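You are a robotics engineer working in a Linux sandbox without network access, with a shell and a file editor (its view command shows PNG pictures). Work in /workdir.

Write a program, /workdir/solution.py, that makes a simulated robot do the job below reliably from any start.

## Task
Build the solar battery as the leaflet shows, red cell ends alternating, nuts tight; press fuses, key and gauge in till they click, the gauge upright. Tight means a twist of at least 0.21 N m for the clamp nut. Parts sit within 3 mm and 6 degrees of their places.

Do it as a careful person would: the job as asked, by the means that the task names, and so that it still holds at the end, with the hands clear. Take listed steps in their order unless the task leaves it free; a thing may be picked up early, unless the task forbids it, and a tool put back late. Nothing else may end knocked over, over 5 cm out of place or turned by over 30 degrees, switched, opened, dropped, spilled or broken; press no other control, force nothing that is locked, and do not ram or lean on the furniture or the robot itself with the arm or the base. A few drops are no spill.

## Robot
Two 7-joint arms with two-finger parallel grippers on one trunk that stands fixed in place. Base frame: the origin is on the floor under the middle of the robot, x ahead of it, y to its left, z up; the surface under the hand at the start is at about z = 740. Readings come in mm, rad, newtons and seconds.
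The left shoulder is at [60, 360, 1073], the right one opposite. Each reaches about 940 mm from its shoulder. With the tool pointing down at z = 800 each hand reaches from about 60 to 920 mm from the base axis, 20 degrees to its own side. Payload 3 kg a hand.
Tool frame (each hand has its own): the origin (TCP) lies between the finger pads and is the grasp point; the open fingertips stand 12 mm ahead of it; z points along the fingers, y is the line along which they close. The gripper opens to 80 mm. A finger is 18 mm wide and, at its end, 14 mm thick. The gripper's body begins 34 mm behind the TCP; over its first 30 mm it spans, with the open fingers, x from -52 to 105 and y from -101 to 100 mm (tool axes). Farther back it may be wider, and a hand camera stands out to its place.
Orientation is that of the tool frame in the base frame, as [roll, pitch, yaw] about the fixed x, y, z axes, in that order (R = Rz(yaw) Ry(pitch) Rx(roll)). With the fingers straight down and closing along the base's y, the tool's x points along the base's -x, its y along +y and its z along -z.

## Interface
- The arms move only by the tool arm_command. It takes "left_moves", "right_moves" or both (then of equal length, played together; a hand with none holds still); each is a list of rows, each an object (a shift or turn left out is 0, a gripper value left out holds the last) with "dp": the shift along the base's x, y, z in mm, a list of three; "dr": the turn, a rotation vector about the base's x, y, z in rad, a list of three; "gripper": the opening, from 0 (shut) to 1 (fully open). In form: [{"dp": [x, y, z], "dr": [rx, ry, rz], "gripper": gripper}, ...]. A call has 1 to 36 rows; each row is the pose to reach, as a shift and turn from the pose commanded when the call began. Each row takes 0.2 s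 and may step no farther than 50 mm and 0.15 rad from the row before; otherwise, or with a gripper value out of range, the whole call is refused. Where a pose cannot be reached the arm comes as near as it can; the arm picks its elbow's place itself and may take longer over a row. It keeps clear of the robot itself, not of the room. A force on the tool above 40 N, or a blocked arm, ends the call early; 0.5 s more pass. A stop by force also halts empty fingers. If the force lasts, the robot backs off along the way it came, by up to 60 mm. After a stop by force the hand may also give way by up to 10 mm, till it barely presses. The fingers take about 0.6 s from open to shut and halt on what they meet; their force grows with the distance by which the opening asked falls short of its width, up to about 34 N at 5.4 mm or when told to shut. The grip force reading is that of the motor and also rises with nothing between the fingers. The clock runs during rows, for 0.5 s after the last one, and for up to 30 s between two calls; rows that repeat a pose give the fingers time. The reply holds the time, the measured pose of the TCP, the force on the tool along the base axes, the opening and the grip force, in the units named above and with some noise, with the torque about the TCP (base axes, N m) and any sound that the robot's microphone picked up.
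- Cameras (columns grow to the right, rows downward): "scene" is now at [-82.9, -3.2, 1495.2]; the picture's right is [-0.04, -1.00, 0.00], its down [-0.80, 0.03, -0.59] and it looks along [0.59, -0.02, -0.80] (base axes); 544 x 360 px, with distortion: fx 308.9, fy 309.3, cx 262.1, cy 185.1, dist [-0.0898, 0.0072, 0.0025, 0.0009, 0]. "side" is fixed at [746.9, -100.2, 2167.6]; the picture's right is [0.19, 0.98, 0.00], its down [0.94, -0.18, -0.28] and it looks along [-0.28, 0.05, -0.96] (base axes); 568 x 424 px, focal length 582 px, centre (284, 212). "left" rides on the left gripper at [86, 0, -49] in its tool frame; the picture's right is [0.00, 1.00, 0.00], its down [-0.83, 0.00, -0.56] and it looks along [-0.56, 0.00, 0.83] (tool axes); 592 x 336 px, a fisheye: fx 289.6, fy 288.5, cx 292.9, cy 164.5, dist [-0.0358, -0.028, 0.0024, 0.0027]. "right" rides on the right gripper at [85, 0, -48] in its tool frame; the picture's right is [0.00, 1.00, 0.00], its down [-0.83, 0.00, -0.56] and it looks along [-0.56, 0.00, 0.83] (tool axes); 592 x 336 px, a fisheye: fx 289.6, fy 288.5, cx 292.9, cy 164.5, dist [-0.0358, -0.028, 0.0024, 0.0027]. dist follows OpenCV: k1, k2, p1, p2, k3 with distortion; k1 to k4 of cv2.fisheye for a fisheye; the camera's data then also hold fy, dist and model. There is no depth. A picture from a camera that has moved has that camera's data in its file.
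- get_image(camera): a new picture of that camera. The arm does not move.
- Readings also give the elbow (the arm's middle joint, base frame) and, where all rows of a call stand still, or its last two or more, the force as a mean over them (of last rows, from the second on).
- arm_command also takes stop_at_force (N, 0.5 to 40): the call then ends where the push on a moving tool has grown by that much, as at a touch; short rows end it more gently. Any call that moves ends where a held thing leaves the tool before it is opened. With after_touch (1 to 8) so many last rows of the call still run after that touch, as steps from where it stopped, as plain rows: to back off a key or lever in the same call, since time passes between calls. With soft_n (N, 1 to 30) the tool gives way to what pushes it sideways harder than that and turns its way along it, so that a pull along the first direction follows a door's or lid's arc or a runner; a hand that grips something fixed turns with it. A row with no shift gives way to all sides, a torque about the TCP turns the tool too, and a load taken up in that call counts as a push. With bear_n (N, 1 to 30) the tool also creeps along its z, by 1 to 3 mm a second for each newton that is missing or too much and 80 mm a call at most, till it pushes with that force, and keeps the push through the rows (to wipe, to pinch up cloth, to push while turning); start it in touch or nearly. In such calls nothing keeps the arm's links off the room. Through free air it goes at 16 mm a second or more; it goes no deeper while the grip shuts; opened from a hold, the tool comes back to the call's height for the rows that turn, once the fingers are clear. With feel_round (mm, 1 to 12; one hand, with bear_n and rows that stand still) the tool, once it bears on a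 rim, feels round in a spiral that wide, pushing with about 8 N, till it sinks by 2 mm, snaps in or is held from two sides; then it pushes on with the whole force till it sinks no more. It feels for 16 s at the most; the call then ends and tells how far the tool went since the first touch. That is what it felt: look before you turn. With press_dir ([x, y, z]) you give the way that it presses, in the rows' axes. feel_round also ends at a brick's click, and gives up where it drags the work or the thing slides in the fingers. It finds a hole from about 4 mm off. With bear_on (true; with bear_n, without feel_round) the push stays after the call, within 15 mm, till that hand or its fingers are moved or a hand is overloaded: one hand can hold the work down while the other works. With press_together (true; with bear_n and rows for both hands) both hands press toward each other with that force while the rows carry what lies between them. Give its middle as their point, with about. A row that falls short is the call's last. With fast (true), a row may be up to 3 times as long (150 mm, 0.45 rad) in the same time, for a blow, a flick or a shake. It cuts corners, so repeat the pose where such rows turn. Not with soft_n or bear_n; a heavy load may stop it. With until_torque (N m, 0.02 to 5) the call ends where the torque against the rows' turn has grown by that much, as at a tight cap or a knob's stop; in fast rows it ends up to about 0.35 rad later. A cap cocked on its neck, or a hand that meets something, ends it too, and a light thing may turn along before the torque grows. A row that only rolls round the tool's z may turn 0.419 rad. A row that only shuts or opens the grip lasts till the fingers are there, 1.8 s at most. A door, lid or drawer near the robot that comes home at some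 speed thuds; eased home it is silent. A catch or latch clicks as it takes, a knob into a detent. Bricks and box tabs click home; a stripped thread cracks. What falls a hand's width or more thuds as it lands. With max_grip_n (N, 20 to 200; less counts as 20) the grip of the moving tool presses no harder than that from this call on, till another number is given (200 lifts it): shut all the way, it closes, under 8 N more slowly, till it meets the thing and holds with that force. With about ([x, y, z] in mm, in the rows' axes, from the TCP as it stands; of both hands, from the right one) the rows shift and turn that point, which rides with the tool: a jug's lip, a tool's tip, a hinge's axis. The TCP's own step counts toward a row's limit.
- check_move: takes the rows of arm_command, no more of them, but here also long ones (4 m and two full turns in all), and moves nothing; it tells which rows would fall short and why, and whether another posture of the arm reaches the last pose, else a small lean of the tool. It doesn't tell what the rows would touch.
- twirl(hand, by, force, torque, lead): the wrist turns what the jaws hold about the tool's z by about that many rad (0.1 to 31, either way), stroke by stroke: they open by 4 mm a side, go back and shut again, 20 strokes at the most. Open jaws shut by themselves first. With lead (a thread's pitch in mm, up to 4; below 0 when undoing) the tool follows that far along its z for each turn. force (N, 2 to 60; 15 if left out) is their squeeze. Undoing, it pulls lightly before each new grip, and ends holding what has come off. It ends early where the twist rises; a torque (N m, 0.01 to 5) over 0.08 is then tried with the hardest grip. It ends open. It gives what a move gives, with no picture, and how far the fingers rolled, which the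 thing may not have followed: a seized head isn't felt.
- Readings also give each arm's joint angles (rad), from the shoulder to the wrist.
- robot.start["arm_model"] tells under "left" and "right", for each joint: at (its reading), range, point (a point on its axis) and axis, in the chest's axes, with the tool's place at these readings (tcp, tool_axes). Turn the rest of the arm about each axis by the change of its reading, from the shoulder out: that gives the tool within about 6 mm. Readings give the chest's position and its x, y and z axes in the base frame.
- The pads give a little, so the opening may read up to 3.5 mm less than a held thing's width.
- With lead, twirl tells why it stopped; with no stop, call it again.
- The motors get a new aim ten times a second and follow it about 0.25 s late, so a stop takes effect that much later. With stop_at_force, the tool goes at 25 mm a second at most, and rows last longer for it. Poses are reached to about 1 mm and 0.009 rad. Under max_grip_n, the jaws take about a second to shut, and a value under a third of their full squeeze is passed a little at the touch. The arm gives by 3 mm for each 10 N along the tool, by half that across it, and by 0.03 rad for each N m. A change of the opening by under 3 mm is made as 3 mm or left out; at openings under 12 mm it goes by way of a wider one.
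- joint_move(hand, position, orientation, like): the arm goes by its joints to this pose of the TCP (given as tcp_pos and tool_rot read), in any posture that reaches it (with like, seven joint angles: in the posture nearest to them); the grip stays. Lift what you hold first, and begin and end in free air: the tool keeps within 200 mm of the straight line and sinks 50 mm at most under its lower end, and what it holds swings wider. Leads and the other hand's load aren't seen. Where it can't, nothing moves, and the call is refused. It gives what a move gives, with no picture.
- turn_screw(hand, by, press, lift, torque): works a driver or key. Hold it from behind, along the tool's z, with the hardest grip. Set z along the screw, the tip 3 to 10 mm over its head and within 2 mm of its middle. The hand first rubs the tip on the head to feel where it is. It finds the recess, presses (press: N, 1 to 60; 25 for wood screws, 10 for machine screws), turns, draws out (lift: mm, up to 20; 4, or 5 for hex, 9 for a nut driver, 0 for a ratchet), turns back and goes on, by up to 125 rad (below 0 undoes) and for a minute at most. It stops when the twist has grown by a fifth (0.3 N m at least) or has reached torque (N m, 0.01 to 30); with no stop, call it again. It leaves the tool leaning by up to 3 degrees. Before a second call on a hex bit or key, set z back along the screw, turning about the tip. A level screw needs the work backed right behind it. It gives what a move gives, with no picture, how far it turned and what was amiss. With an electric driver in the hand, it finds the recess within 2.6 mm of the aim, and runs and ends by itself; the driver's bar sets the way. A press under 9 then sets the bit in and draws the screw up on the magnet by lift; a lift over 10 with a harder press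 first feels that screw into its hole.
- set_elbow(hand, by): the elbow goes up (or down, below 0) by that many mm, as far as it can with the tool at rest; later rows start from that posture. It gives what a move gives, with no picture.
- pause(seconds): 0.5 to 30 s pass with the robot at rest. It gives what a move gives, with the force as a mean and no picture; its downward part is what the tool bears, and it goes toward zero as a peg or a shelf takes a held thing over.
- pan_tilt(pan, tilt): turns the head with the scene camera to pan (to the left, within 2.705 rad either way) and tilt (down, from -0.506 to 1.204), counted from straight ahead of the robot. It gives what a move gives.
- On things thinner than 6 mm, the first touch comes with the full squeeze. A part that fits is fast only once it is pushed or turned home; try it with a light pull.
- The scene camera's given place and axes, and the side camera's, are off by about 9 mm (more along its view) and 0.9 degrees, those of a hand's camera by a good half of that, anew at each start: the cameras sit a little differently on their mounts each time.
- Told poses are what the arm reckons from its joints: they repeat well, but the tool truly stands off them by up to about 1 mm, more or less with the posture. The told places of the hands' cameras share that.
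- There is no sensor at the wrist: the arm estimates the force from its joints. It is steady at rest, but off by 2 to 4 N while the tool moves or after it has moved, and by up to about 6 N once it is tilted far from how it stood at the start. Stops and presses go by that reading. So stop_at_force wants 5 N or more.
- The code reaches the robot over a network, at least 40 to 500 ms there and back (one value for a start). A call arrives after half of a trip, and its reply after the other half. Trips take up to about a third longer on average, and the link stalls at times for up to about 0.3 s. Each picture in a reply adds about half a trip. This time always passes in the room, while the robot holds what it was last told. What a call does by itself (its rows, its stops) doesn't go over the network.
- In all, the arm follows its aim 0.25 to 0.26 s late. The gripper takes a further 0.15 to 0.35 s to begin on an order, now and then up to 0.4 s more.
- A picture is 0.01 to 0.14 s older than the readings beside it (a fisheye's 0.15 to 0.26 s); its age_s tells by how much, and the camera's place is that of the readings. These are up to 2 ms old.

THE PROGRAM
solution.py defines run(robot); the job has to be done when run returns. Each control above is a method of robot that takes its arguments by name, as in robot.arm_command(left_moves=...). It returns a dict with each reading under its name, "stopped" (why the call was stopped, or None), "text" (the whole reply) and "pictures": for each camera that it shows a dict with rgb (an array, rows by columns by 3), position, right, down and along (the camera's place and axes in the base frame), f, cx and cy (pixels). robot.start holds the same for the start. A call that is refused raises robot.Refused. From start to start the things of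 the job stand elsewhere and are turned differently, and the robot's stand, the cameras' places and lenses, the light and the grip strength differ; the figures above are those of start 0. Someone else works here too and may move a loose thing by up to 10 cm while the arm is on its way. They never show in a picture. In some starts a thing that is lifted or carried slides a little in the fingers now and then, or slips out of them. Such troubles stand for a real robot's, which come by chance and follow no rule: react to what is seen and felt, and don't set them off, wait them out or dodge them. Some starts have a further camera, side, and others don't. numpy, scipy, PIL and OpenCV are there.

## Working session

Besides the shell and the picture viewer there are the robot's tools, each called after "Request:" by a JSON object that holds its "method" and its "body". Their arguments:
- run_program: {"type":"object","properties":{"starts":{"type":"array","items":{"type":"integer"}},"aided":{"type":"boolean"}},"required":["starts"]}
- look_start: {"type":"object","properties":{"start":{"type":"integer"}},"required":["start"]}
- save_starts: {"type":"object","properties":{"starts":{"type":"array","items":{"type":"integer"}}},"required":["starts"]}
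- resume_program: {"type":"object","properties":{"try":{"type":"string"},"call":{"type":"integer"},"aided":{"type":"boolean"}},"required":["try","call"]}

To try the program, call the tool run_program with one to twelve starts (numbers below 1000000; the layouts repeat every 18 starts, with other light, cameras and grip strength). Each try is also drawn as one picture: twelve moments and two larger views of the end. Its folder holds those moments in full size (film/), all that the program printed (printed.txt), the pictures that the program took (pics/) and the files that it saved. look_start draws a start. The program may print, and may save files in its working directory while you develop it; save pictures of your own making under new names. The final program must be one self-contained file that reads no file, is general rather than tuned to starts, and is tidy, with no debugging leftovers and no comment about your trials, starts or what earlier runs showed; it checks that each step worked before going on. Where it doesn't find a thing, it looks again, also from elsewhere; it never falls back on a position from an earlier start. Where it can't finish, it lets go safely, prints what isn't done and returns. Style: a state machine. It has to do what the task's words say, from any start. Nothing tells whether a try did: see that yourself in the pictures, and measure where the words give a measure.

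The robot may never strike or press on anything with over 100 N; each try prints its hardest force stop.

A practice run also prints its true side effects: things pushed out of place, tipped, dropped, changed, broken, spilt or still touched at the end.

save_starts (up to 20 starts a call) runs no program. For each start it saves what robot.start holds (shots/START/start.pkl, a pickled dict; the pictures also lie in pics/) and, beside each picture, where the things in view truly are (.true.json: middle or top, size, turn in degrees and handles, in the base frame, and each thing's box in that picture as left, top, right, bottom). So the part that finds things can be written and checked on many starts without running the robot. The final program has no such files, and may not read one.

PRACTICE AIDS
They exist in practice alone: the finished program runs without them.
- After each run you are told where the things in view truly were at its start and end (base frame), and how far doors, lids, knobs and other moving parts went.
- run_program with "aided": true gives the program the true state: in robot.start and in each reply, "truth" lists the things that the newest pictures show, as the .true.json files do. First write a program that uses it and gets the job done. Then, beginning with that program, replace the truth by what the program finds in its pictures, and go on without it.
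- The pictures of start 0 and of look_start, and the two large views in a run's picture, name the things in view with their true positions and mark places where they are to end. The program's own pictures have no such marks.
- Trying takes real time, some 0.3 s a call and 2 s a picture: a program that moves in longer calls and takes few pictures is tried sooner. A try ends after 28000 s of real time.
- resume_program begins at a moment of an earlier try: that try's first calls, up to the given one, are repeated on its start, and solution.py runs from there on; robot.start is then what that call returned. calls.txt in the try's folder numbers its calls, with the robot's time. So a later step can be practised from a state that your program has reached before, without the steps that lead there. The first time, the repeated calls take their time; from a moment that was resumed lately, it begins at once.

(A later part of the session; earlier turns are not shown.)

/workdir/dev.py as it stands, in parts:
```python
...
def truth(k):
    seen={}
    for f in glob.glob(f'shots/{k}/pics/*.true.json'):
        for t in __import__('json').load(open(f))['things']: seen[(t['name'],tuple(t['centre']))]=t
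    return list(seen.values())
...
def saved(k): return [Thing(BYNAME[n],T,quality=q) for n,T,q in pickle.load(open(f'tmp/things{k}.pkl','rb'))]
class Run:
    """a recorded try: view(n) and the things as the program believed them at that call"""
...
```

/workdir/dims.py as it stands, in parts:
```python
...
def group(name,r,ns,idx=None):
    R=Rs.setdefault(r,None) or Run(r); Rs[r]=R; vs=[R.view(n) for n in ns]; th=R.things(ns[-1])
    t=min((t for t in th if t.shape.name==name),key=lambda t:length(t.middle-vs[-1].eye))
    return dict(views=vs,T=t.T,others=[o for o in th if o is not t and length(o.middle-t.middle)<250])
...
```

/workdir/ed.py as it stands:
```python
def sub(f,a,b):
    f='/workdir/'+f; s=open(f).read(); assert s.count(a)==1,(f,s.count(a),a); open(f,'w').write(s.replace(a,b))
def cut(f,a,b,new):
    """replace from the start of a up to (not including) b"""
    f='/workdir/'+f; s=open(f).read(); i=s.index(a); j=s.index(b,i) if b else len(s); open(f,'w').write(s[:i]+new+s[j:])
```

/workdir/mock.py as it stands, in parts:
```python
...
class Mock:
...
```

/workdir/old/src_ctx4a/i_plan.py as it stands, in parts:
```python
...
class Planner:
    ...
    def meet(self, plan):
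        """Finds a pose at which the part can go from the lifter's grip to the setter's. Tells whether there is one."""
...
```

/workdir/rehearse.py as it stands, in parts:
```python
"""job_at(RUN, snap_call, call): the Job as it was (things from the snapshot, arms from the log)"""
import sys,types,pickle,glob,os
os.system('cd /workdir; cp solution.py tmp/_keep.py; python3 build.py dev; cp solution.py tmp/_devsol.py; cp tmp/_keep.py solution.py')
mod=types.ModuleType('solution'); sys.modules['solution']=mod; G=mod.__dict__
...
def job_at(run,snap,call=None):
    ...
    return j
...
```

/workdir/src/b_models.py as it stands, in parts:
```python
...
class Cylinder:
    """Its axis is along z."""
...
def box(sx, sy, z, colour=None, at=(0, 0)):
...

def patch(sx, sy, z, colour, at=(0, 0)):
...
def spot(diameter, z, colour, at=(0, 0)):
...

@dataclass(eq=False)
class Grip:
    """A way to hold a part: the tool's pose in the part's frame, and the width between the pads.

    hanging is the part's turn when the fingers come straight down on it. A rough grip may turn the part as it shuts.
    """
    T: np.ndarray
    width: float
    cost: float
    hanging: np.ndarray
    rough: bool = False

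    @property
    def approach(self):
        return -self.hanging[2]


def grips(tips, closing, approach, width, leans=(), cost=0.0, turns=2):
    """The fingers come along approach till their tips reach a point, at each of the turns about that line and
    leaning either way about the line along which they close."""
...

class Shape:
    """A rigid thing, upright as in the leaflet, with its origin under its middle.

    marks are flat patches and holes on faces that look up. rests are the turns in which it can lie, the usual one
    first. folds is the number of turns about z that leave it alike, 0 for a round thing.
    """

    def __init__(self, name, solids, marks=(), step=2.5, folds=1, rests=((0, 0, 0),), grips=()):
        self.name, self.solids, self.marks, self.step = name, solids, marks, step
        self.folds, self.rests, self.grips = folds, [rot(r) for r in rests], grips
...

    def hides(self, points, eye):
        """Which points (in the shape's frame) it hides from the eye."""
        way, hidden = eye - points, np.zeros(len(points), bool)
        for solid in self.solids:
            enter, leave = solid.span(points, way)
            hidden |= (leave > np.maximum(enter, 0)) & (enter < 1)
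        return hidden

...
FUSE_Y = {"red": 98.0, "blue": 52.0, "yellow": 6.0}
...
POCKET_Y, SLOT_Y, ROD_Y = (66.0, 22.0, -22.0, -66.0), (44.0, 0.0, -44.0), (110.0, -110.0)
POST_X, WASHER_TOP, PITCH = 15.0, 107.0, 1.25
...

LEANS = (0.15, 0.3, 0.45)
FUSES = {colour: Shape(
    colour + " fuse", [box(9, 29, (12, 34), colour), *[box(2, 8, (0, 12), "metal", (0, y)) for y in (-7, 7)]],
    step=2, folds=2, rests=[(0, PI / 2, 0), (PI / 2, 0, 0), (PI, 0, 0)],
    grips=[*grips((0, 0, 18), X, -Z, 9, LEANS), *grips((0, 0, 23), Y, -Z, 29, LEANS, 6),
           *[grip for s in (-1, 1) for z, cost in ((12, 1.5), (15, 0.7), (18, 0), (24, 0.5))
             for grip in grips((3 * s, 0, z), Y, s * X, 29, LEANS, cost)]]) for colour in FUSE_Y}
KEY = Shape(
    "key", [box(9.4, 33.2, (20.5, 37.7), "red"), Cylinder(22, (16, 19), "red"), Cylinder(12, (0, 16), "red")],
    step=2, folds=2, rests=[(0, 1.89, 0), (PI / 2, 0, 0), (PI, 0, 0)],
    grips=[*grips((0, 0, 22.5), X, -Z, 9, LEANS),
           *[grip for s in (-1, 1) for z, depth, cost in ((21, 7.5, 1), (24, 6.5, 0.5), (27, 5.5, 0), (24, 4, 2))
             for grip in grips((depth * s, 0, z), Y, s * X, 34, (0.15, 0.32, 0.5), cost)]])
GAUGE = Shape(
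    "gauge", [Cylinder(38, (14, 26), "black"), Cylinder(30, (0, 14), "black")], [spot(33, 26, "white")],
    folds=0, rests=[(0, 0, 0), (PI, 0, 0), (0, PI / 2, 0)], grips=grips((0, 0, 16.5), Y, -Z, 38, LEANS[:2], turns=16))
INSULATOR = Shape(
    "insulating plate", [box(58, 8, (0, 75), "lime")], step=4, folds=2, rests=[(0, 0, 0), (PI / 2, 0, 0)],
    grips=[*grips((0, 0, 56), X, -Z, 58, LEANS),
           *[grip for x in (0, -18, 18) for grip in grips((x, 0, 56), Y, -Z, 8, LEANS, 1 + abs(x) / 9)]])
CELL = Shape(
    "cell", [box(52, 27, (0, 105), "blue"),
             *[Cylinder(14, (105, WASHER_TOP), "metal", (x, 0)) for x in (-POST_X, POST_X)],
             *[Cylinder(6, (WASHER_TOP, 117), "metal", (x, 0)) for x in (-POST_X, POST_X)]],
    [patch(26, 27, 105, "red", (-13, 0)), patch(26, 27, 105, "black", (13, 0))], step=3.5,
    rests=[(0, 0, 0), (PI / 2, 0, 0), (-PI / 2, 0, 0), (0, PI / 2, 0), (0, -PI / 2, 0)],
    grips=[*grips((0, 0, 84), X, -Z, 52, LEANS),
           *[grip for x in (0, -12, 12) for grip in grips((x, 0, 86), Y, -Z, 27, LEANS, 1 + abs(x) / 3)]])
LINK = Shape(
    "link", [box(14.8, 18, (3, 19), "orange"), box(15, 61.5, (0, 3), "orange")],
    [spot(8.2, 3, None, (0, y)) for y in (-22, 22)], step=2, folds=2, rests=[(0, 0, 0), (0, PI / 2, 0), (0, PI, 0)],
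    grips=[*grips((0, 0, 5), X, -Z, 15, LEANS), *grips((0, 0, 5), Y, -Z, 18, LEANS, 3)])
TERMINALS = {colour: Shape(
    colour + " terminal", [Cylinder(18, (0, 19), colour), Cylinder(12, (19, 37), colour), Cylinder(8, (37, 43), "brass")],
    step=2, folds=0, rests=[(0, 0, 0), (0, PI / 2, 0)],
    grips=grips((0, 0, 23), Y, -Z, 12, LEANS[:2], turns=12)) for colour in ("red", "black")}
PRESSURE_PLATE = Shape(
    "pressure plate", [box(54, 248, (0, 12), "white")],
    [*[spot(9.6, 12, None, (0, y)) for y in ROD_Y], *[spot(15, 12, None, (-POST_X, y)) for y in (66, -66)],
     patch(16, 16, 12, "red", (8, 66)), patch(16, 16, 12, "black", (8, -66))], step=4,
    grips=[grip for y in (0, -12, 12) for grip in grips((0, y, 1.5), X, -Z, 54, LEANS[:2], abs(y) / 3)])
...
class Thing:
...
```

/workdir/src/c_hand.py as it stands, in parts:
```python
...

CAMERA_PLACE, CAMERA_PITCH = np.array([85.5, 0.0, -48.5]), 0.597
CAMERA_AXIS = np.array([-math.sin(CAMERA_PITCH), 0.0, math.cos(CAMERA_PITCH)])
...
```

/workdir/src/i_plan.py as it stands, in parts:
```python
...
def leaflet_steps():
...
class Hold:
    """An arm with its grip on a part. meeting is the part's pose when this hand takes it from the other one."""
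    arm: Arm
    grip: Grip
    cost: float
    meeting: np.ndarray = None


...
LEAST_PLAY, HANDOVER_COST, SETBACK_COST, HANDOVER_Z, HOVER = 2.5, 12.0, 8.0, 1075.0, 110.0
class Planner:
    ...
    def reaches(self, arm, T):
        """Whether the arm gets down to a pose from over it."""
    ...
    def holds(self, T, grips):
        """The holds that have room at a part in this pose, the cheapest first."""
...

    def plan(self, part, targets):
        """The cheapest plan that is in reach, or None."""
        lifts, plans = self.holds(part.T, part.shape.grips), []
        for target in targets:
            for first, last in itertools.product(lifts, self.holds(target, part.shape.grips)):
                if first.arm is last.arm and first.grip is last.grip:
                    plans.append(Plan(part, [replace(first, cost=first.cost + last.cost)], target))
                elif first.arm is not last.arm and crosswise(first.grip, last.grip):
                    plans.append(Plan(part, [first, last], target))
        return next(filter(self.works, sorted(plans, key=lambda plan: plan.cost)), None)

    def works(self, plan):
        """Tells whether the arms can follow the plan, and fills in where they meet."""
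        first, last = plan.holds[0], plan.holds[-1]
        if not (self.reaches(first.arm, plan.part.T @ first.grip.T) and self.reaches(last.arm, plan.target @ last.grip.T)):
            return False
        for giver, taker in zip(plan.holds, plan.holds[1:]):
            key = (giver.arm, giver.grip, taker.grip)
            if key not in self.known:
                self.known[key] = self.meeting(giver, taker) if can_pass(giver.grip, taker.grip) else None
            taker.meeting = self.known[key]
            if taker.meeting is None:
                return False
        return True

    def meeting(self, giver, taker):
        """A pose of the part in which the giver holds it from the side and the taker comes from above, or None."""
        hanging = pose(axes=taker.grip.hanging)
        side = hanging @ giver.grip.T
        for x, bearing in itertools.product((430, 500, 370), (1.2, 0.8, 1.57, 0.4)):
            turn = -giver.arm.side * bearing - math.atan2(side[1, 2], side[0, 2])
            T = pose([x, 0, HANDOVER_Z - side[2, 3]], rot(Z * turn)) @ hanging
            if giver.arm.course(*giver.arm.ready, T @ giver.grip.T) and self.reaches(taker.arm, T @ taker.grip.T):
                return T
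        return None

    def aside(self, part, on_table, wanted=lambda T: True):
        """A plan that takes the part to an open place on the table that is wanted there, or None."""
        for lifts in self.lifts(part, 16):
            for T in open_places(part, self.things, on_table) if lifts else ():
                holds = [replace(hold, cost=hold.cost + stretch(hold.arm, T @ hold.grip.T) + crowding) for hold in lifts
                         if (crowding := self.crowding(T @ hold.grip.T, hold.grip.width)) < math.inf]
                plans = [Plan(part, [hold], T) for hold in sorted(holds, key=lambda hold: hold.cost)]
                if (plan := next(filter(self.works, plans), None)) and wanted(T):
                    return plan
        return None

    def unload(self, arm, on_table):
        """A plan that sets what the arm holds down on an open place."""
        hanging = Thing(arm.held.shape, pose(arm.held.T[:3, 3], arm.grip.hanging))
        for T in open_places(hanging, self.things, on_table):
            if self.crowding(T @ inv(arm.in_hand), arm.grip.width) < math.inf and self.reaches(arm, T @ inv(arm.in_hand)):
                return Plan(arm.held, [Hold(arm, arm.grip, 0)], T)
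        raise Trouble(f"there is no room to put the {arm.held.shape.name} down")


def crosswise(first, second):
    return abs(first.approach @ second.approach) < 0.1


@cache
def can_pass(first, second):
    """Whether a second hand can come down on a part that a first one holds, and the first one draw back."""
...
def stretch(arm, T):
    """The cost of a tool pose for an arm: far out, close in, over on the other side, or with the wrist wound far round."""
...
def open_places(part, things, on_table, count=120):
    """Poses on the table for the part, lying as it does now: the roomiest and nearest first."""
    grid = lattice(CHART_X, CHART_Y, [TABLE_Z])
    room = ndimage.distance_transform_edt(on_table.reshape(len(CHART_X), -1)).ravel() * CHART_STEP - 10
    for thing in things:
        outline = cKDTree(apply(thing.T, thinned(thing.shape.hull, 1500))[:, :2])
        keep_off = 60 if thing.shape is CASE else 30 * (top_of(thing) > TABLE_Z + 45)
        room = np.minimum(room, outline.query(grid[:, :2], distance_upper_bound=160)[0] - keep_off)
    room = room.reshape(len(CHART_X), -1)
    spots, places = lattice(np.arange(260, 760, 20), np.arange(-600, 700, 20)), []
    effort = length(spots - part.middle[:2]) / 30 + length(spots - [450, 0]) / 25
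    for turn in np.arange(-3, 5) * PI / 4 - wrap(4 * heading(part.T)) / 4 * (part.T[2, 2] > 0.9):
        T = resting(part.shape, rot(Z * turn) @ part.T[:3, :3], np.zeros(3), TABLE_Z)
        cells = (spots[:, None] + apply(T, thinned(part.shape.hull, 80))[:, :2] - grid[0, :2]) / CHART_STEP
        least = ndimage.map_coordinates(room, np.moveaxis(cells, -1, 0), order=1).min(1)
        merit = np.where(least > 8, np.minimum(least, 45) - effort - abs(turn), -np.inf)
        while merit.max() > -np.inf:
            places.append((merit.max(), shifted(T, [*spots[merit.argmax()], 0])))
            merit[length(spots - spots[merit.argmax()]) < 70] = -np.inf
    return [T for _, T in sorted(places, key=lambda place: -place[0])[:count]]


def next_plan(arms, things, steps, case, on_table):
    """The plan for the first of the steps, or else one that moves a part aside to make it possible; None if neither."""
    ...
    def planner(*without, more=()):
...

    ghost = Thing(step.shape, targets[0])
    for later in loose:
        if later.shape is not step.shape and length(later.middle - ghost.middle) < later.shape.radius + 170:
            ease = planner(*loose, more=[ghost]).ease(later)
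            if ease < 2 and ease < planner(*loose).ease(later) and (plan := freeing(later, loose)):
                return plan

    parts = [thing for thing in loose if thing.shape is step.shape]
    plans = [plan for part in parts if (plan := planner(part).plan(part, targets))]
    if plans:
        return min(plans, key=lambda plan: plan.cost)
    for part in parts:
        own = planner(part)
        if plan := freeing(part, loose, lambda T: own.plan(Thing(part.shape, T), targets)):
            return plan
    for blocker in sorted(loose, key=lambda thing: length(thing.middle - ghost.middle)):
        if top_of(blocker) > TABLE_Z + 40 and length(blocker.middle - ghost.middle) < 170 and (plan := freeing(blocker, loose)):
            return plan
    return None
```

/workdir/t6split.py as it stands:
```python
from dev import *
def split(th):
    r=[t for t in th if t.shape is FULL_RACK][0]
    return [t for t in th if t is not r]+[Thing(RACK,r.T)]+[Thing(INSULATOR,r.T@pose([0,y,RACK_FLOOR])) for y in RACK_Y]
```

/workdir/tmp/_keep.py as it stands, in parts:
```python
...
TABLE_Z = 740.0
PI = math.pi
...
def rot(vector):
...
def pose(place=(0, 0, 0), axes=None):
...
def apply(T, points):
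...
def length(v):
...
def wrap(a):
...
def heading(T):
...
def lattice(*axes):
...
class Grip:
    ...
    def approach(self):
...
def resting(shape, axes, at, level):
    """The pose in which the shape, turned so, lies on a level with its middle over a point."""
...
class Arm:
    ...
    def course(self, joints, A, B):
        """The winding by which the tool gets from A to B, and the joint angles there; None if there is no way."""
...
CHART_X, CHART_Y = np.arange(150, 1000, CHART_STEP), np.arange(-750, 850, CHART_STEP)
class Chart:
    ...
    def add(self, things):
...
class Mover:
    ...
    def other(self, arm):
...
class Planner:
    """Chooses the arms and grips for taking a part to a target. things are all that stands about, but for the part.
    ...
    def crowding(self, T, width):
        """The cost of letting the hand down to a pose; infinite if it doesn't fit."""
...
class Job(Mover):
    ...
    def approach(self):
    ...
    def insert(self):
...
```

```bash
cd /workdir && export OMP_NUM_THREADS=1 OPENBLAS_NUM_THREADS=1 && head -8 runs/015_start19/printed.txt | cut -c1-150; grep -A14 "key: it does not go home" runs/015_start19/printed.txt | cut -c1-150; cat > tmp/q.py <<'E'
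import sys; sys.path.insert(0,'/workdir')
from dev import *
R=Run('015_start19'); first=min(R.snaps)
for n,T,f in R.snaps[first]['things']: print(n,T[:3,3].round(0),end='; ')
print(); print([(t['name'],t['centre']) for t in truth(1) if 'term' in t['name']]); print(sorted(R.ev)[-12:])
E
python3 tmp/q.py; cat top.py
```

```text
@44 red fuse at [ 491. -477.  744.] right w29 p[-11.   0.  14.] z[0.96 0.   0.3 ] > w9 p[ 0. -1. 33.] z[ 0.    0.43 -0.9 ] to [539.  98. 760.] yaw -1.
    sight 46 [-0.4 -0.2 -1.2] [-0.1 -0.1  0. ] 0.82
    sight 48 [0. 0. 0.] [0. 0. 0.] 0.37
red fuse: the red fuse is not where it was
    FOUND red fuse [ 549. -493.  744.] up [-1. -0. -0.] 0.81
@57 red fuse at [ 549. -493.  744.] right w29 p[-12.   0.  17.] z[0.9  0.   0.43] > w9 p[-0.  1. 33.] z[ 0.   -0.43 -0.9 ] to [539.  98. 760.] yaw -1.
    sight 59 [-0.4  0.7 -1.3] [-0.1 -0.1  0.2] 0.79
    sight 61 [ 0.1  0.1 -0.2] [-0.2 -0.4  0.1] 0.8
key: it does not go home
      [245] arm_command: heard: pop
    in hand 248 [-2.8  0.3  3.5] 1.8 w 8.1 0.42 0.57
    FOUND key [ 562. -259.  757.] up [ 0.  1. -0.] 0.57
@254 red terminal at [ 441. -172.  761.] right w12 p[ 0.  0. 35.] z[ 0.  0. -1.] to [ 400. -140.  740.] yaw -0.0 cpu 48
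    sight 259 [ 0.1 -0.6 -0.4] [-0.1 -0.  -0. ] 0.68
    sight 261 [ 0.9  0.1 -2.4] [ 0.2 -0.2  0.1] 0.74
    sight 264 [-0.9 -0.   1.1] [-0.  -0.2 -0.1] 0.68
    in hand 266 [-2.8  0.4 -0. ] -5.5 w 10.9 0.51 0.72
    in hand 269 [-1.2  0.3  0.5] -1.0 w 10.9 0.56 0.79
    FOUND red terminal [ 594. -274.  749.] up [-1. -0.  0.] 0.7
key: no hand can take it to its place
key: no hand can take it to its place
key: no hand can take it to its place
key: no hand can take it to its place
case [619.   0. 740.]; leaflet [862. -92. 870.]; wooden block [ 649. -274.  740.]; pressure plate [409.  55. 740.]; cell [601. 231. 740.]; cell [692. 376. 740.]; cell [706.  40. 740.]; rack [484. 286. 740.]; cell [579. 462. 740.]; yellow fuse [ 384. -145.  744.]; link [ 487. -215.  740.]; red fuse [ 505. -487.  744.]; nut [ 650. -491.  740.]; link [ 462. -298.  740.]; blue fuse [701. -73. 744.]; nut [ 389. -208.  740.]; key [ 547. -354.  756.]; link [ 799. -392.  740.]; gauge [ 571. -169.  740.]; black terminal [ 708. -196.  740.]; red terminal [ 441. -172.  740.]; insulating plate [492. 330. 745.]; insulating plate [484. 286. 745.]; insulating plate [477. 241. 745.]; 
[('red terminal', [441.0, -174.0, 761.0]), ('black terminal', [710.0, -196.0, 761.0])]
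[235, 237, 248, 252, 254, 259, 261, 264, 266, 269, 273, 275]
"""top.py K.. : plan view of saved things"""
from dev import *
def plan_view(things,size=(600,420),tag=''):
    im=np.full((size[1],size[0],3),40,np.uint8); P=lambda p:np.stack([(700-p[...,1])*size[0]/1300,(1000-p[...,0])*size[1]/910*1.0],-1)
    for t in sorted(things,key=top_of):
        for w,s in zip(t.shape.wires,t.shape.solids):
            c=PAL[COLOURS.index(s.colour or 'metal')]; h=cv2.convexHull((P(apply(t.T,w))*8).astype(np.int32)); cv2.fillConvexPoly(im,h,tuple(int(x) for x in c),cv2.LINE_AA,3)
    cv2.putText(im,tag,(4,16),0,0.55,(255,255,0),2); return im[:330]
if __name__=='__main__':
    ims=[plan_view(saved(int(k)),tag=k) for k in sys.argv[1:]]
    while len(ims)%2: ims.append(ims[0]*0)
    cv2.imwrite('tmp/a.png',np.vstack([np.hstack(ims[i:i+2]) for i in range(0,len(ims),2)])[...,::-1])
```

```bash
cd /workdir && export OMP_NUM_THREADS=1 OPENBLAS_NUM_THREADS=1 && ls shots | tr '\n' ' '; cat > tmp/q.py <<'E'
import sys; sys.path.insert(0,'/workdir')
from dev import *
ims=[]
for k in (1,2,3,4,5,6,7,8,9,10,11,12,13,14,15,17):
    im=cv2.imread(f'shots/{k}/pics/000_scene.png'); im=cv2.resize(im[50:270,40:520],None,fx=0.8,fy=0.8,interpolation=cv2.INTER_AREA); cv2.putText(im,str(k),(4,16),0,0.55,(0,255,255),2); ims.append(im)
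cv2.imwrite('tmp/a.png',np.vstack([np.hstack(ims[i:i+4]) for i in range(0,16,4)]))
E
python3 tmp/q.py
```

```text
0 1 10 11 12 13 14 15 16 17 2 3 4 5 6 7 8 9 
```

View /workdir/tmp/a.png

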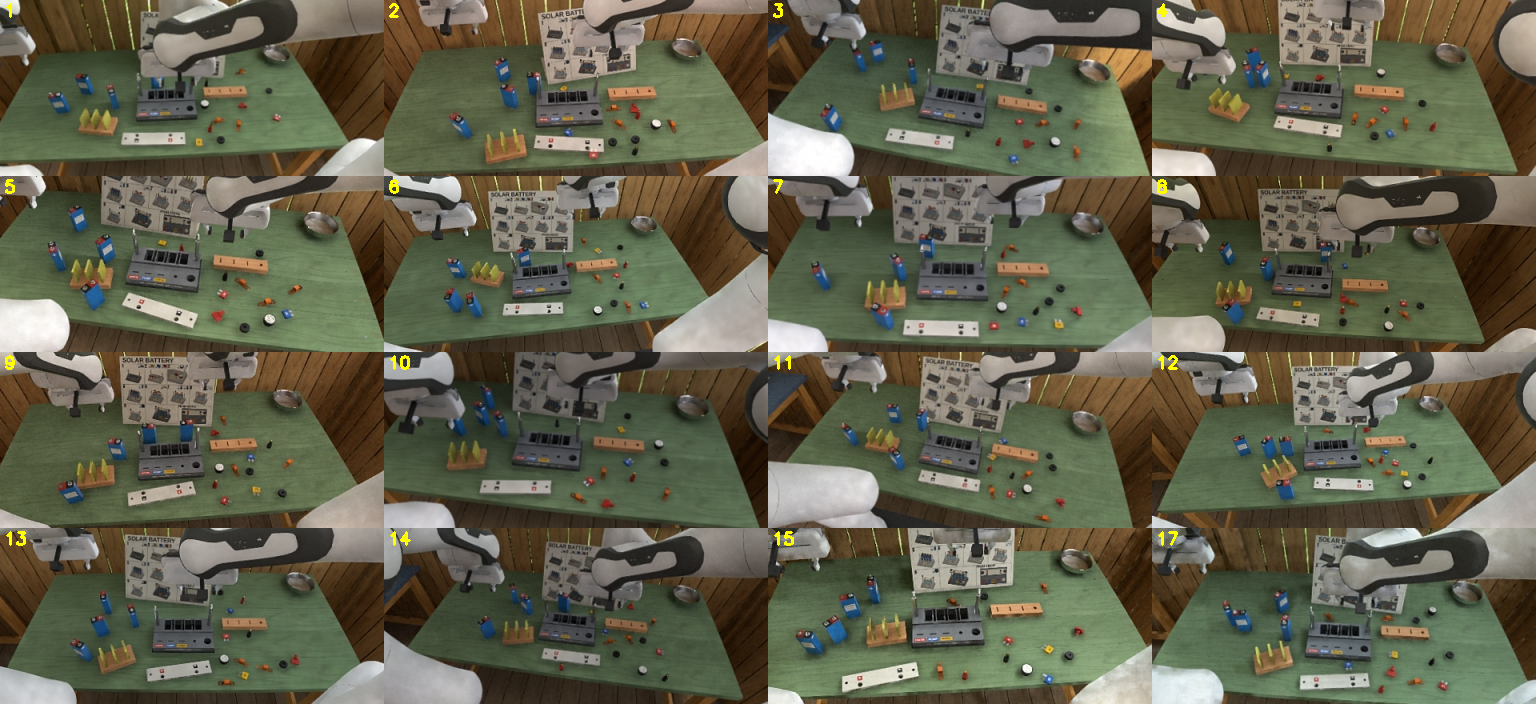

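```bash
cd /workdir && cat > stats.py <<'E'
"""stats.py RUNPREFIX.. : per shape, the check and felt figures"""
import sys,glob,re,numpy as np,collections
np.set_printoptions(precision=2,suppress=True,linewidth=170)
num=lambda s:[float(x) for x in re.findall(r'-?\d+\.?\d*(?:e-?\d+)?',s.replace('float64',''))]
C=collections.defaultdict(list); F=collections.defaultdict(list); N=collections.Counter(); D=[]; K=[]
for p in sys.argv[1:]:
  for f in glob.glob(f'runs/{p}*/printed.txt'):
    for l in open(f):
        if l.startswith('@'): name=re.match(r'@\d+ (.*?) at',l).group(1).split()[-1]+('P' if 'pressure' in l else '')
        elif l.startswith('    check'): C[name].append(num(l)[:7])
        elif l.startswith('    felt'): F[name].append(num(l)[:3])
        elif l.startswith('    sunk'): N[name]+=1
        elif l.startswith('    dial'): D+=num(l)
        elif l.startswith('    case'): K.append(num(l)[:5])
for n in C:
    c=np.array(C[n]); print(f'{n:9s}',len(c),'mean z %.1f'%c[:,2].mean(),'max',np.abs(c[:,:6]).max(0),'q min %.2f med %.2f'%(c[:,6].min(),np.median(c[:,6])),'felt %d/%d'%(len(F[n]),N[n]))
K=np.array(K); print('dial',D,'case max',np.abs(K[:,:3]).max(0),'match pct',np.percentile(K[:,3],[0,1,10,50]),'count',np.percentile(K[:,4],[0,1,10,50]))
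E
python3 stats.py 015
```

```text
fuse      18 mean z -0.4 max [1.95 1.45 1.72 1.2  3.8  1.3 ] q min 0.65 med 0.79 felt 10/18
key       5 mean z -0.3 max [0.11 0.84 0.91 0.5  0.7  1.3 ] q min 0.62 med 0.63 felt 3/6
gauge     5 mean z -0.6 max [1.41 0.68 1.22 1.7  0.9  0.  ] q min 0.71 med 0.75 felt 3/5
plate     15 mean z 0.2 max [0.82 1.21 0.76 1.6  0.7  0.6 ] q min 0.77 med 0.86 felt 1/15
cell      20 mean z -0.4 max [0.72 2.43 1.13 1.4  0.6  0.6 ] q min 0.57 med 0.75 felt 3/20
link      14 mean z 0.8 max [0.81 1.2  1.41 1.4  1.2  1.3 ] q min 0.68 med 0.79 felt 1/14
terminal  8 mean z 0.2 max [1.68 0.87 0.71 1.3  1.7  0.  ] q min 0.61 med 0.71 felt 0/8
plateP    4 mean z 0.2 max [0.89 1.54 0.63 0.1  1.   0.3 ] q min 0.90 med 0.92 felt 0/4
nut       1 mean z 0.7 max [0.26 0.31 0.67 1.1  0.6  0.  ] q min 0.73 med 0.73 felt 5/10
dial [1.0, -2.01, -1.0, -1.01, 2.01] case max [1.24 1.64 2.09] match pct [0.   0.11 0.56 0.72] count [  0.    67.64 191.7  431.5 ]
```

```bash
cd /workdir
grep -h "case \[" runs/015_*/printed.txt | sed 's/np.float64//' | awk '{gsub(/[(),]/," "); if ($(NF-1)<0.45) print}' | head -12
python3 - <<'E'
from ed import *
# ---- models
sub('src/b_models.py','''class Shape:
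    """A rigid thing''','''def flank_grips(depth, z, closing, width, leans, cost=0.0):
    """The fingers come from either side at a height, till their tips are that deep past the part's axis."""
    across = np.cross(closing, Z)
    return [grip for way in (across, -across) for grip in grips(way * depth + Z * z, closing, way, width, leans, cost)]


class Shape:
    """A rigid thing''')
cut('src/b_models.py','LEANS = (0.15','@dataclass(eq=False)\nclass Thing','''LEANS = (0.15, 0.3, 0.45)
UPRIGHT, UPSIDE_DOWN, ON_X, ON_Y = np.array([(0, 0, 0), (PI, 0, 0), (0, PI / 2, 0), (PI / 2, 0, 0)])
FUSES = {colour: Shape(
    colour + " fuse", [box(9, 29, (12, 34), colour), *[box(2, 8, (0, 12), "metal", (0, y)) for y in (-7, 7)]],
    step=2, folds=2, rests=[ON_X, UPRIGHT, UPSIDE_DOWN, ON_Y],
    grips=[*grips((0, 0, 18), X, -Z, 9, LEANS), *grips((0, 0, 23), Y, -Z, 29, LEANS, 6), *grips((0, 0, 28), X, Z, 9, LEANS),
           *[grip for z, cost in ((12, 1.5), (15, 0.7), (18, 0), (24, 0.5)) for grip in flank_grips(3, z, Y, 29, LEANS, cost)]])
    for colour in FUSE_Y}
KEY = Shape(
    "key", [box(9.4, 33.2, (20.5, 37.7), "red"), Cylinder(22, (16, 19), "red"), Cylinder(12, (0, 16), "red")],
    step=2, folds=2, rests=[(0, 1.89, 0), UPRIGHT, UPSIDE_DOWN, ON_Y],
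    grips=[*grips((0, 0, 22.5), X, -Z, 9, LEANS), *grips((0, 0, 14), X, Z, 12, LEANS), *flank_grips(6, 3.5, X, 12, LEANS, 3),
           *[grip for z, depth, cost in ((21, 7.5, 1), (24, 6.5, 0.5), (27, 5.5, 0), (24, 4, 2))
             for grip in flank_grips(depth, z, Y, 34, (0.15, 0.32, 0.5), cost)]])
GAUGE = Shape(
    "gauge", [Cylinder(38, (14, 26), "black"), Cylinder(30, (0, 14), "black")], [spot(33, 26, "white")],
    folds=0, rests=[UPRIGHT, UPSIDE_DOWN, ON_X],
    grips=[*grips((0, 0, 16.5), Y, -Z, 38, LEANS[:2], turns=16), *grips((0, 0, 11), Y, Z, 30, LEANS[:2], turns=4),
           *flank_grips(9, 2.5, Y, 30, LEANS), *flank_grips(9, 24, Y, 38, LEANS)])
INSULATOR = Shape(
    "insulating plate", [box(58, 8, (0, 75), "lime")], step=4, folds=2, rests=[UPRIGHT, ON_Y, ON_X],
    grips=[*grips((0, 0, 56), X, -Z, 58, LEANS),
           *[grip for x in (0, -18, 18) for grip in grips((x, 0, 56), Y, -Z, 8, LEANS, 1 + abs(x) / 9)],
           *flank_grips(2.5, 37, X, 58, LEANS), *flank_grips(-6, 37, Y, 8, LEANS)])
CELL = Shape(
    "cell", [box(52, 27, (0, 105), "blue"),
             *[Cylinder(14, (105, WASHER_TOP), "metal", (x, 0)) for x in (-POST_X, POST_X)],
             *[Cylinder(6, (WASHER_TOP, 117), "metal", (x, 0)) for x in (-POST_X, POST_X)]],
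    [patch(26, 27, 105, "red", (-13, 0)), patch(26, 27, 105, "black", (13, 0))], step=3.5,
    rests=[UPRIGHT, ON_Y, -ON_Y, ON_X, -ON_X],
    grips=[*grips((0, 0, 84), X, -Z, 52, LEANS),
           *[grip for x in (0, -12, 12) for grip in grips((x, 0, 86), Y, -Z, 27, LEANS, 1 + abs(x) / 3)],
           *flank_grips(9, 52, X, 52, LEANS), *flank_grips(3, 52, Y, 27, LEANS)])
LINK = Shape(
    "link", [box(14.8, 18, (3, 19), "orange"), box(15, 61.5, (0, 3), "orange")],
    [spot(8.2, 3, None, (0, y)) for y in (-22, 22)], step=2, folds=2, rests=[UPRIGHT, ON_X, UPSIDE_DOWN],
    grips=[*grips((0, 0, 5), X, -Z, 15, LEANS), *grips((0, 0, 5), Y, -Z, 18, LEANS, 3), *grips((0, 0, 16), X, Z, 15, LEANS),
           *flank_grips(6, 1.5, Y, 61.5, LEANS)])
TERMINALS = {colour: Shape(
    colour + " terminal", [Cylinder(18, (0, 19), colour), Cylinder(12, (19, 37), colour), Cylinder(8, (37, 43), "brass")],
    step=2, folds=0, rests=[UPRIGHT, ON_X],
    grips=[*grips((0, 0, 23), Y, -Z, 12, LEANS[:2], turns=12), *flank_grips(7.5, 8, Y, 18, LEANS)])
    for colour in ("red", "black")}
PRESSURE_PLATE = Shape(
    "pressure plate", [box(54, 248, (0, 12), "white")],
    [*[spot(9.6, 12, None, (0, y)) for y in ROD_Y], *[spot(15, 12, None, (-POST_X, y)) for y in (66, -66)],
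     patch(16, 16, 12, "red", (8, 66)), patch(16, 16, 12, "black", (8, -66))], step=4,
    grips=[grip for y in (0, -12, 12) for grip in grips((0, y, 1.5), X, -Z, 54, LEANS[:2], abs(y) / 3)])
NUT = Shape(
    "nut", [Cylinder(30, (4, 17), "black"), Cylinder(18, (0, 4))], [spot(8.8, 17, "black")],
    step=2, folds=0, rests=[UPRIGHT, UPSIDE_DOWN, ON_X],
    grips=[*grips((0, 0, 5), Y, -Z, 30, turns=12), *grips((0, 0, 15), Y, Z, 30, LEANS[:2], turns=4),
           *flank_grips(6, 10.5, Y, 30, LEANS)])


''')
sub('src/b_models.py','''    def hides(self, points, eye):
        way = eye - points
        t =''','''    @property
    def upright(self):
        return self.T[2, 2] > 0.9

    def hides(self, points, eye):
        way = eye - points
        t =''')
sub('src/c_hand.py','np.array([85.5, 0.0, -48.5])','np.array([86.0, 0.0, -49.0])')
# ---- planner
cut('src/i_plan.py','    def plan(self, part, targets):','    def meeting(','''    def plan(self, part, targets):
        """The cheapest plan that is in reach, or None."""
        lifts, plans = self.holds(part.T, part.shape.grips), []
        lasts = sorted(((hold, target) for target in targets for hold in self.holds(target, part.shape.grips)),
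                       key=lambda last: last[0].cost)
        for first, (last, target) in itertools.product(lifts, lasts):
            if first.arm is last.arm and first.grip is last.grip:
                plans.append(Plan(part, [replace(first, cost=first.cost + last.cost)], target))
            elif crosswise(first, last):
                plans.append(Plan(part, [first, last], target))
        for options in (plans, self.flips(part, lifts, lasts)):
            if plan := next(filter(self.works, sorted(options, key=lambda plan: plan.cost)), None):
                return plan
        return None

    def flips(self, part, lifts, lasts):
        """Plans in which the other hand takes the part by its flanks and gives it back."""
        for arm, grip in itertools.product(self.arms, part.shape.grips):
            middle = Hold(arm, grip, grip.cost)
            firsts = (hold for hold in lifts if self.meeting(hold, middle) is not None
                      and self.reaches(hold.arm, part.T @ hold.grip.T))
            ends = ((hold, target) for hold, target in lasts if self.meeting(middle, hold) is not None
                    and self.reaches(hold.arm, target @ hold.grip.T))
            if (first := next(firsts, None)) and (end := next(ends, None)):
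                yield Plan(part, [first, middle, end[0]], end[1])

    def works(self, plan):
        """Tells whether the arms can follow the plan, and fills in where they meet."""
        first, last = plan.holds[0], plan.holds[-1]
        if not (self.reaches(first.arm, plan.part.T @ first.grip.T) and self.reaches(last.arm, plan.target @ last.grip.T)):
            return False
        plan.meetings = [self.meeting(giver, taker) for giver, taker in zip(plan.holds, plan.holds[1:])]
        return all(meeting is not None for meeting in plan.meetings)

''')
cut('src/i_plan.py','    def meeting(','    def aside(','''    def meeting(self, giver, taker):
        """A pose of the part in which the giver holds it from the side and the taker comes from above, or None."""
        key = (giver.arm, giver.grip, taker.arm, taker.grip)
        if key not in self.known and crosswise(giver, taker) and can_pass(giver.grip, taker.grip):
            hanging = pose(axes=taker.grip.hanging)
            side = hanging @ giver.grip.T
            poses = (pose([x, 0, HANDOVER_Z - side[2, 3]], rot(-Z * (giver.arm.side * bearing + math.atan2(side[1, 2], side[0, 2]))))
                     @ hanging for x, bearing in itertools.product((430, 500, 370), (1.2, 0.8, 1.57, 0.4)))
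            self.known[key] = next((T for T in poses if giver.arm.course(*giver.arm.ready, T @ giver.grip.T)
                                    and self.reaches(taker.arm, T @ taker.grip.T)), None)
        return self.known.get(key)

''')
sub('src/i_plan.py','''def crosswise(first, second):
    return abs(first.approach @ second.approach) < 0.1
''','''def crosswise(first, second):
    """Whether two holds are by different hands that come at right angles to each other."""
    return first.arm is not second.arm and abs(first.grip.approach @ second.grip.approach) < 0.1
''')
cut('src/i_plan.py','@dataclass\nclass Hold','    @property\n    def cost','''@dataclass
class Hold:
    arm: Arm
    grip: Grip
    cost: float


@dataclass
class Plan:
    """The holds through which a part goes on its way to the target, and its poses as it passes from one to the next."""
    part: Thing
    holds: list
    target: np.ndarray
    meetings: list = field(default_factory=list)

''')
sub('src/i_plan.py','''    def unload(self, arm, on_table):''','''    def righting(self, part, on_table):
        """A plan that sets the part upright on an open place, or None."""
        return self.plan(part, open_places(Thing(part.shape, pose(part.T[:3, 3])), self.things, on_table, 6))

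    def unload(self, arm, on_table):''')
sub('src/i_plan.py','''    parts = [thing for thing in loose if thing.shape is step.shape]
    plans = [plan for part in parts if (plan := planner(part).plan(part, targets))]
''','''    def onward(own, part):
        """A gauge that doesn't show its dial is first set upright."""
        return own.righting(part, on_table) if part.shape is GAUGE and not part.upright else own.plan(part, targets)

    parts = [thing for thing in loose if thing.shape is step.shape]
    plans = [plan for part in parts if (plan := onward(planner(part), part))]
''')
sub('src/i_plan.py','lambda T: own.plan(Thing(part.shape, T), targets)','lambda T: onward(own, Thing(part.shape, T))')
sub('src/i_plan.py','wrap(4 * heading(part.T)) / 4 * (part.T[2, 2] > 0.9)','wrap(4 * heading(part.T)) / 4 * part.upright')
E
cat > t10.py <<'E'
"""plans for every rest of every part, alone on the table"""
from t6split import *
from mock import Mock
def gd(g): return f"w{g.width:.0f} z{g.T[:3,2].round(1)}"+' rough'*g.rough
g=lattice(CHART_X,CHART_Y); on_table=(g[:,0]>240)&(g[:,0]<950)&(g[:,1]>-600)&(g[:,1]<700)
th=split(saved(0)); m=Mock(0,globals()); arms=[Arm(m,'right'),Arm(m,'left')]; case=th[0]; steps=leaflet_steps(); seen=set()
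for i,st in enumerate(steps):
    nm=st.shape.name.split()[-1]+str(st.shape.radius>100)
    if nm in seen or (sys.argv[1:] and st.shape.name.split()[-1] not in sys.argv): continue
    seen.add(nm); done=[Thing(s.shape,case.T@s.place,True) for s in steps[:i]]
    for k,rest in enumerate(st.shape.rests):
        out=''; t0=time.time()
        for at,turn in (((400,-300),0.3),((600,300),2.0),((330,100),4),((650,-400),5.2)):
            part=Thing(st.shape,resting(st.shape,rot(Z*turn)@rest,np.array(at),TABLE_Z))
            p=next_plan(arms,th[:2]+done+[part],steps[i:],case,on_table)
            out+=' | '+('NONE' if not p else p.holds[0].arm.name[0]+'>'*(len(p.holds)-1)+'~'*p.holds[0].grip.rough+'*'*int(length(p.target[:3,3]-(case.T@st.place)[:3,3])>1))
        print(st.shape.name,k,rest[2].round(1),out,p and ' > '.join(gd(h.grip) for h in p.holds),round(time.time()-t0),flush=True)
E
export OMP_NUM_THREADS=1 OPENBLAS_NUM_THREADS=1; (timeout 550 python3 t10.py fuse key gauge nut > tmp/o1 2>&1 &  timeout 550 python3 t10.py plate cell link terminal > tmp/o2 2>&1; wait); cat tmp/o1 tmp/o2
```

```text
    case [-0.98  0.52 -0.14]   0.35419842506533   626 
    case [0. 0. 0.]   0.0   0 
    case [-0.8   1.39 -0.42]   0.28708686090245356   187 
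    case [ 0.09 -0.15  0.24]   0.42138662522395637   951 
    case [0. 0. 0.]   0.0   0 
    case [ 0.23 -0.12  0.15]   0.34612328905515277   137 
    case [0. 0. 0.]   0.0   0 
    case [-0.32  0.61  0.15]   0.1255189249555322   108 
red fuse 0 [-1.  0.  0.]  | r> | l> | r> | r> w29 z[1.  0.  0.3] > w9 z[ 0.   0.4 -0.9] 2
red fuse 1 [0. 0. 1.]  | r | l | l | r w9 z[-0.   0.4 -0.9] 0
red fuse 2 [ 0.  0. -1.]  | NONE | NONE | NONE | NONE None 64
red fuse 3 [0. 1. 0.]  | NONE | NONE | NONE | NONE None 18
key 0 [-0.9  0.  -0.3]  | r> | l>> | r> | r> w34 z[0.9 0.  0.3] > w9 z[ 0.  0. -1.] 7
key 1 [0. 0. 1.]  | r | l | r | r w9 z[ 0.  0. -1.] 0
key 2 [ 0.  0. -1.]  | NONE | NONE | NONE | NONE None 162
key 3 [0. 1. 0.]  | r> | l> | r> | r> w12 z[ 0.  -1.   0.1] > w9 z[ 0.  0. -1.] 0
gauge 0 [0. 0. 1.]  | r | l | r | r w38 z[ 0.  0. -1.] 1
insulating plate 0 [0. 0. 1.]  | r | l | r | r w58 z[-0.   0.1 -1. ] 1
insulating plate 1 [0. 1. 0.]  | r> | l> | l> | r> w58 z[ 0. -1.  0.] > w8 z[ 0.4  0.  -0.9] 1
insulating plate 2 [-1.  0.  0.]  | r> | l> | l> | r> w8 z[1. 0. 0.] > w8 z[-0.3 -0.  -1. ] 1
cell 0 [0. 0. 1.]  | r | l | l | r w52 z[-0.   0.4 -0.9] 1
cell 1 [0. 1. 0.]  | r> | l> | r> | r> w52 z[ 0. -1.  0.] > w52 z[ 0.   0.3 -1. ] 1
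cell 2 [ 0. -1.  0.]  | r> | l> | r> | r> w52 z[0. 1. 0.] > w52 z[ 0.  0. -1.] 1
cell 3 [-1.  0.  0.]  | r> | l> | r> | r> w27 z[1.  0.  0.1] > w52 z[ 0.  0. -1.] 1
cell 4 [1. 0. 0.]  | r> | l> | r> | r> w27 z[-1.  -0.   0.1] > w52 z[ 0.  0. -1.] 1
link 0 [0. 0. 1.]  | r | l | r | r w15 z[ 0.  0. -1.] 0
link 1 [-1.  0.  0.]  | r* | l* | r> | r> w62 z[1.  0.  0.3] > w15 z[ 0.  0. -1.] 15
link 2 [ 0.  0. -1.]  | NONE | NONE | NONE | NONE None 37
red terminal 0 [0. 0. 1.]  | r | l | r | r w12 z[ 0.  0. -1.] 2
red terminal 1 [-1.  0.  0.]  | r> | l> | r> | r> w18 z[1. 0. 0.] > w12 z[ 0.  0. -1.] 2
pressure plate 0 [0. 0. 1.]  | r | l | l | r w54 z[ 0.  0. -1.] 1
```

```bash
cd /workdir && export OMP_NUM_THREADS=1 OPENBLAS_NUM_THREADS=1; cat > tmp/q.py <<'E'
import sys; sys.path.insert(0,'/workdir')
from t6split import *
from mock import Mock
m=Mock(0,globals()); arms=[Arm(m,'right'),Arm(m,'left')]
P=Planner(arms,[],Counter())
for sh in (FUSES['red'],KEY,LINK,NUT,GAUGE):
    bot=[g for g in sh.grips if g.approach[2]>0.9]; top=[g for g in sh.grips if g.approach[2]<-0.9]; fl=[g for g in sh.grips if abs(g.approach[2])<0.1]
    fl=[g for g in fl if g.approach.sum()>0]; top=top[:40]
    A=np.array([[can_pass(b,f) for f in fl] for b in bot]); B=np.array([[can_pass(f,t) for t in top] for f in fl])
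    print(sh.name,'bottom->flank',A.sum(0),'\n   flank->top',B.sum(1))
    T=resting(sh,rot(UPSIDE_DOWN),np.array([450,-200]),TABLE_Z); print('   lifts',[P.crowding(T@b.T,b.width)<1e9 for b in bot].count(True),'of',len(bot))
    ok=[(b,f) for i,b in enumerate(bot) for j,f in enumerate(fl) if A[i,j] and B[j].any()][:10]
    print('   meet',[P.meeting(Hold(arms[0],b,0),Hold(arms[1],f,0)) is not None for b,f in ok])
E
python3 tmp/q.py
```

```text
red fuse bottom->flank [ 0  0  0  0  0  0  0  0  0  0  0  0  0  0  0  0  0  0  0  0  0  0  0  0  0  0  0  0  0  0  0  0  0  0  0  0  0  0  0  0  0  6  0  0  0  0  0  0  0  0  0  0  0  0  0 14] 
   flank->top [ 8  6  4  3 12 22 20  3  5  6  6  1  0  0  0  4  4  2  0 14 14  0  0  0  0  1  0  0  0  0  0  0  0 10 14  0  0  0  0  0  0  0  0  0  0  0  0  0 14  0  0  0  0  0  0  0]
   lifts 14 of 14
   meet []
key bottom->flank [ 0  0  0  0  0  0  0  0  0  0  0  0  0  0  0  0  0  0  0  0  0  0  0  0  0  2 14 14  0  0  0  0  0  0  0  0  0  0  0 14 14 14  0  0  0  0  0  0  0  2  0  0  0 14 14 14
  0  0  0  0  0  0  0  0  0  0  0 14 14 14] 
   flank->top [ 3  6  9 11  1  0  0 10  8  6  4 12 14 14  0  0  0  0  0 14 14  0  0  0  0  0  0  0  0  0  0  0  0 10 14  0  0  0  0  0  0  0  0  0  0  0  0  0 14  0  0  0  0  0  0  0
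  0  0  0  0  0 10 14  0  0  0  0  0  0  0]
   lifts 14 of 14
   meet []
link bottom->flank [0 0 0 0 0 0 0 0 0 0 0 0 0 0] 
   flank->top [ 7  6  4  2  9 25 27  3  5  7 10  1  0  0]
   lifts 14 of 14
   meet []
nut bottom->flank [ 0  0  0  0  0  0  0  0  0  0  0  0  0 10] 
   flank->top [0 0 0 0 0 0 2 0 0 0 0 0 0 0]
   lifts 20 of 20
   meet []
gauge bottom->flank [ 0  0  0  0  0  0  0  0  0  0  0  0  0  6  1  3  5  7  0  0  0  7  4  4  2 18 20 20] 
   flank->top [15  7  3  0 37 40 40  4 11 22 28  0  0  0  0  0  0  0  0  0  0  0  0  0  0  0  0  0]
   lifts 20 of 20
   meet []
```

```bash
cd /workdir && python3 - <<'E'
from ed import *
cut('src/i_plan.py','    def plan(self, part, targets):','    def meeting(','''    def plan(self, part, targets):
        """The cheapest plan that is in reach, or None."""
        lifts, plans = self.holds(part.T, part.shape.grips), []
        for target in targets:
            for first, last in itertools.product(lifts, self.holds(target, part.shape.grips)):
                if first.arm is last.arm and first.grip is last.grip:
                    plans.append(Plan(part, [replace(first, cost=first.cost + last.cost)], target))
                elif first.arm is not last.arm and abs(first.grip.approach @ last.grip.approach) < 0.1:
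                    plans.append(Plan(part, [first, last], target))
        return next(filter(self.works, sorted(plans, key=lambda plan: plan.cost)), None)

    def works(self, plan):
        """Tells whether the arms can follow the plan, and fills in where they meet."""
        first, last = plan.holds[0], plan.holds[-1]
        if not (self.reaches(first.arm, plan.part.T @ first.grip.T) and self.reaches(last.arm, plan.target @ last.grip.T)):
            return False
        plan.meeting = self.meeting(first, last) if first is not last and can_pass(first.grip, last.grip) else None
        return first is last or plan.meeting is not None

''')
cut('src/i_plan.py','    def meeting(','    def unload(','''    def meeting(self, giver, taker):
        """A pose of the part in which the giver holds it from the side and the taker comes from above, or None."""
        hanging = pose(axes=taker.grip.hanging)
        side = hanging @ giver.grip.T
        for x, bearing in itertools.product((430, 500, 370), (1.2, 0.8, 1.57, 0.4)):
            turn = -giver.arm.side * bearing - math.atan2(side[1, 2], side[0, 2])
            T = pose([x, 0, HANDOVER_Z - side[2, 3]], rot(Z * turn)) @ hanging
            if giver.arm.course(*giver.arm.ready, T @ giver.grip.T) and self.reaches(taker.arm, T @ taker.grip.T):
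                return T
        return None

    def shift(self, part, lifts, target):
        """The cheapest plan by which one of these holds takes the part to the target, or None."""
        holds = [replace(hold, cost=hold.cost + stretch(hold.arm, target @ hold.grip.T) + crowding) for hold in lifts
                 if (crowding := self.crowding(target @ hold.grip.T, hold.grip.width)) < math.inf]
        return next(filter(self.works, (Plan(part, [hold], target) for hold in sorted(holds, key=lambda hold: hold.cost))), None)

    def aside(self, part, on_table, wanted=lambda T: True):
        """A plan that takes the part to an open place on the table that is wanted there, or None."""
        for lifts in filter(None, self.lifts(part, 16)):
            plans = filter(None, (self.shift(part, lifts, T) for T in open_places(part, self.things, on_table)))
            if plan := next((plan for plan in itertools.islice(plans, 32) if wanted(plan.target)), None):
                return plan
        return None

    def turning(self, part, on_table):
        """A plan that lays a part that is upside down on its side, or sets one on its side upright; None if there is none."""
        rest = next(rest for rest in part.shape.rests if (abs(rest[2, 2]) < 0.5 if part.upside_down else rest[2, 2] > 0.9))
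        return self.plan(part, open_places(Thing(part.shape, pose(part.T[:3, 3], rest)), self.things, on_table, 8))

''')
cut('src/i_plan.py','def crosswise(','@cache','')
sub('src/i_plan.py','''and its poses as it passes from one to the next."""''','''and its pose as it passes from hand to hand."""''')
sub('src/i_plan.py','    meetings: list = field(default_factory=list)','    meeting: np.ndarray = None')
sub('src/i_plan.py','''        """A gauge that doesn't show its dial is first set upright."""
        return own.righting(part, on_table) if part.shape is GAUGE and not part.upright else own.plan(part, targets)
''','''        """A hand-over gives a quarter turn, and a gauge has to show its dial before it is taken to its place."""
        if part.upside_down or (part.shape is GAUGE and not part.upright):
            return own.turning(part, on_table)
        return own.plan(part, targets)
''')
sub('src/b_models.py','''        return self.T[2, 2] > 0.9
''','''        return self.T[2, 2] > 0.9

    @property
    def upside_down(self):
        return self.T[2, 2] < -0.8
''')
sub('src/b_models.py','*flank_grips(6, 10.5, Y, 30, LEANS)]','*flank_grips(6, 10.5, Y, 30, LEANS), *flank_grips(6, 7, Y, 30, LEANS, 1)]')
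E
export OMP_NUM_THREADS=1 OPENBLAS_NUM_THREADS=1; (timeout 550 python3 t10.py fuse key gauge > tmp/o1 2>&1 &  timeout 550 python3 t10.py link nut > tmp/o2 2>&1; wait); cat tmp/o1 tmp/o2
```

```text
red fuse 0 [-1.  0.  0.]  | r> | l> | r> | r> w29 z[1.  0.  0.3] > w9 z[ 0.   0.4 -0.9] 2
red fuse 1 [0. 0. 1.]  | r | l | l | r w9 z[-0.   0.4 -0.9] 0
red fuse 2 [ 0.  0. -1.]  | r>* | l* | r>* | r* w9 z[0. 0. 1.] 13
red fuse 3 [0. 1. 0.]  | NONE | NONE | NONE | NONE None 9
key 0 [-0.9  0.  -0.3]  | r> | l* | r> | r> w34 z[0.9 0.  0.3] > w9 z[ 0.  0. -1.] 2
key 1 [0. 0. 1.]  | r | l | r | r w9 z[ 0.  0. -1.] 0
key 2 [ 0.  0. -1.]  | r>* | r>* | r>* | r* w12 z[0. 0. 1.] 7
key 3 [0. 1. 0.]  | r> | l> | r> | r> w12 z[ 0.  -1.   0.1] > w9 z[ 0.  0. -1.] 0
gauge 0 [0. 0. 1.]  | r | l | r | r w38 z[ 0.  0. -1.] 1
gauge 1 [ 0.  0. -1.]  | r>* | l>* | r>* | r>* w30 z[0. 0. 1.] > w38 z[1. 0. 0.] 2
gauge 2 [-1.  0.  0.]  | r>* | l>* | r>* | r>* w30 z[1. 0. 0.] > w38 z[ 0.  0. -1.] 3
link 0 [0. 0. 1.]  | r | l | r | r w15 z[ 0.  0. -1.] 0
link 1 [-1.  0.  0.]  | r* | l* | r> | r> w62 z[1.  0.  0.3] > w15 z[ 0.  0. -1.] 3
link 2 [ 0.  0. -1.]  | NONE | NONE | NONE | NONE None 110
nut 0 [0. 0. 1.]  | r | l | r | r w30 z[ 0.  0. -1.] 0
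nut 1 [ 0.  0. -1.]  | r>* | l* | r>* | r* w30 z[0. 0. 1.] 10
nut 2 [-1.  0.  0.]  | r* | l* | r> | r> w30 z[1.  0.  0.3] > w30 z[ 0.  0. -1.] 5
```

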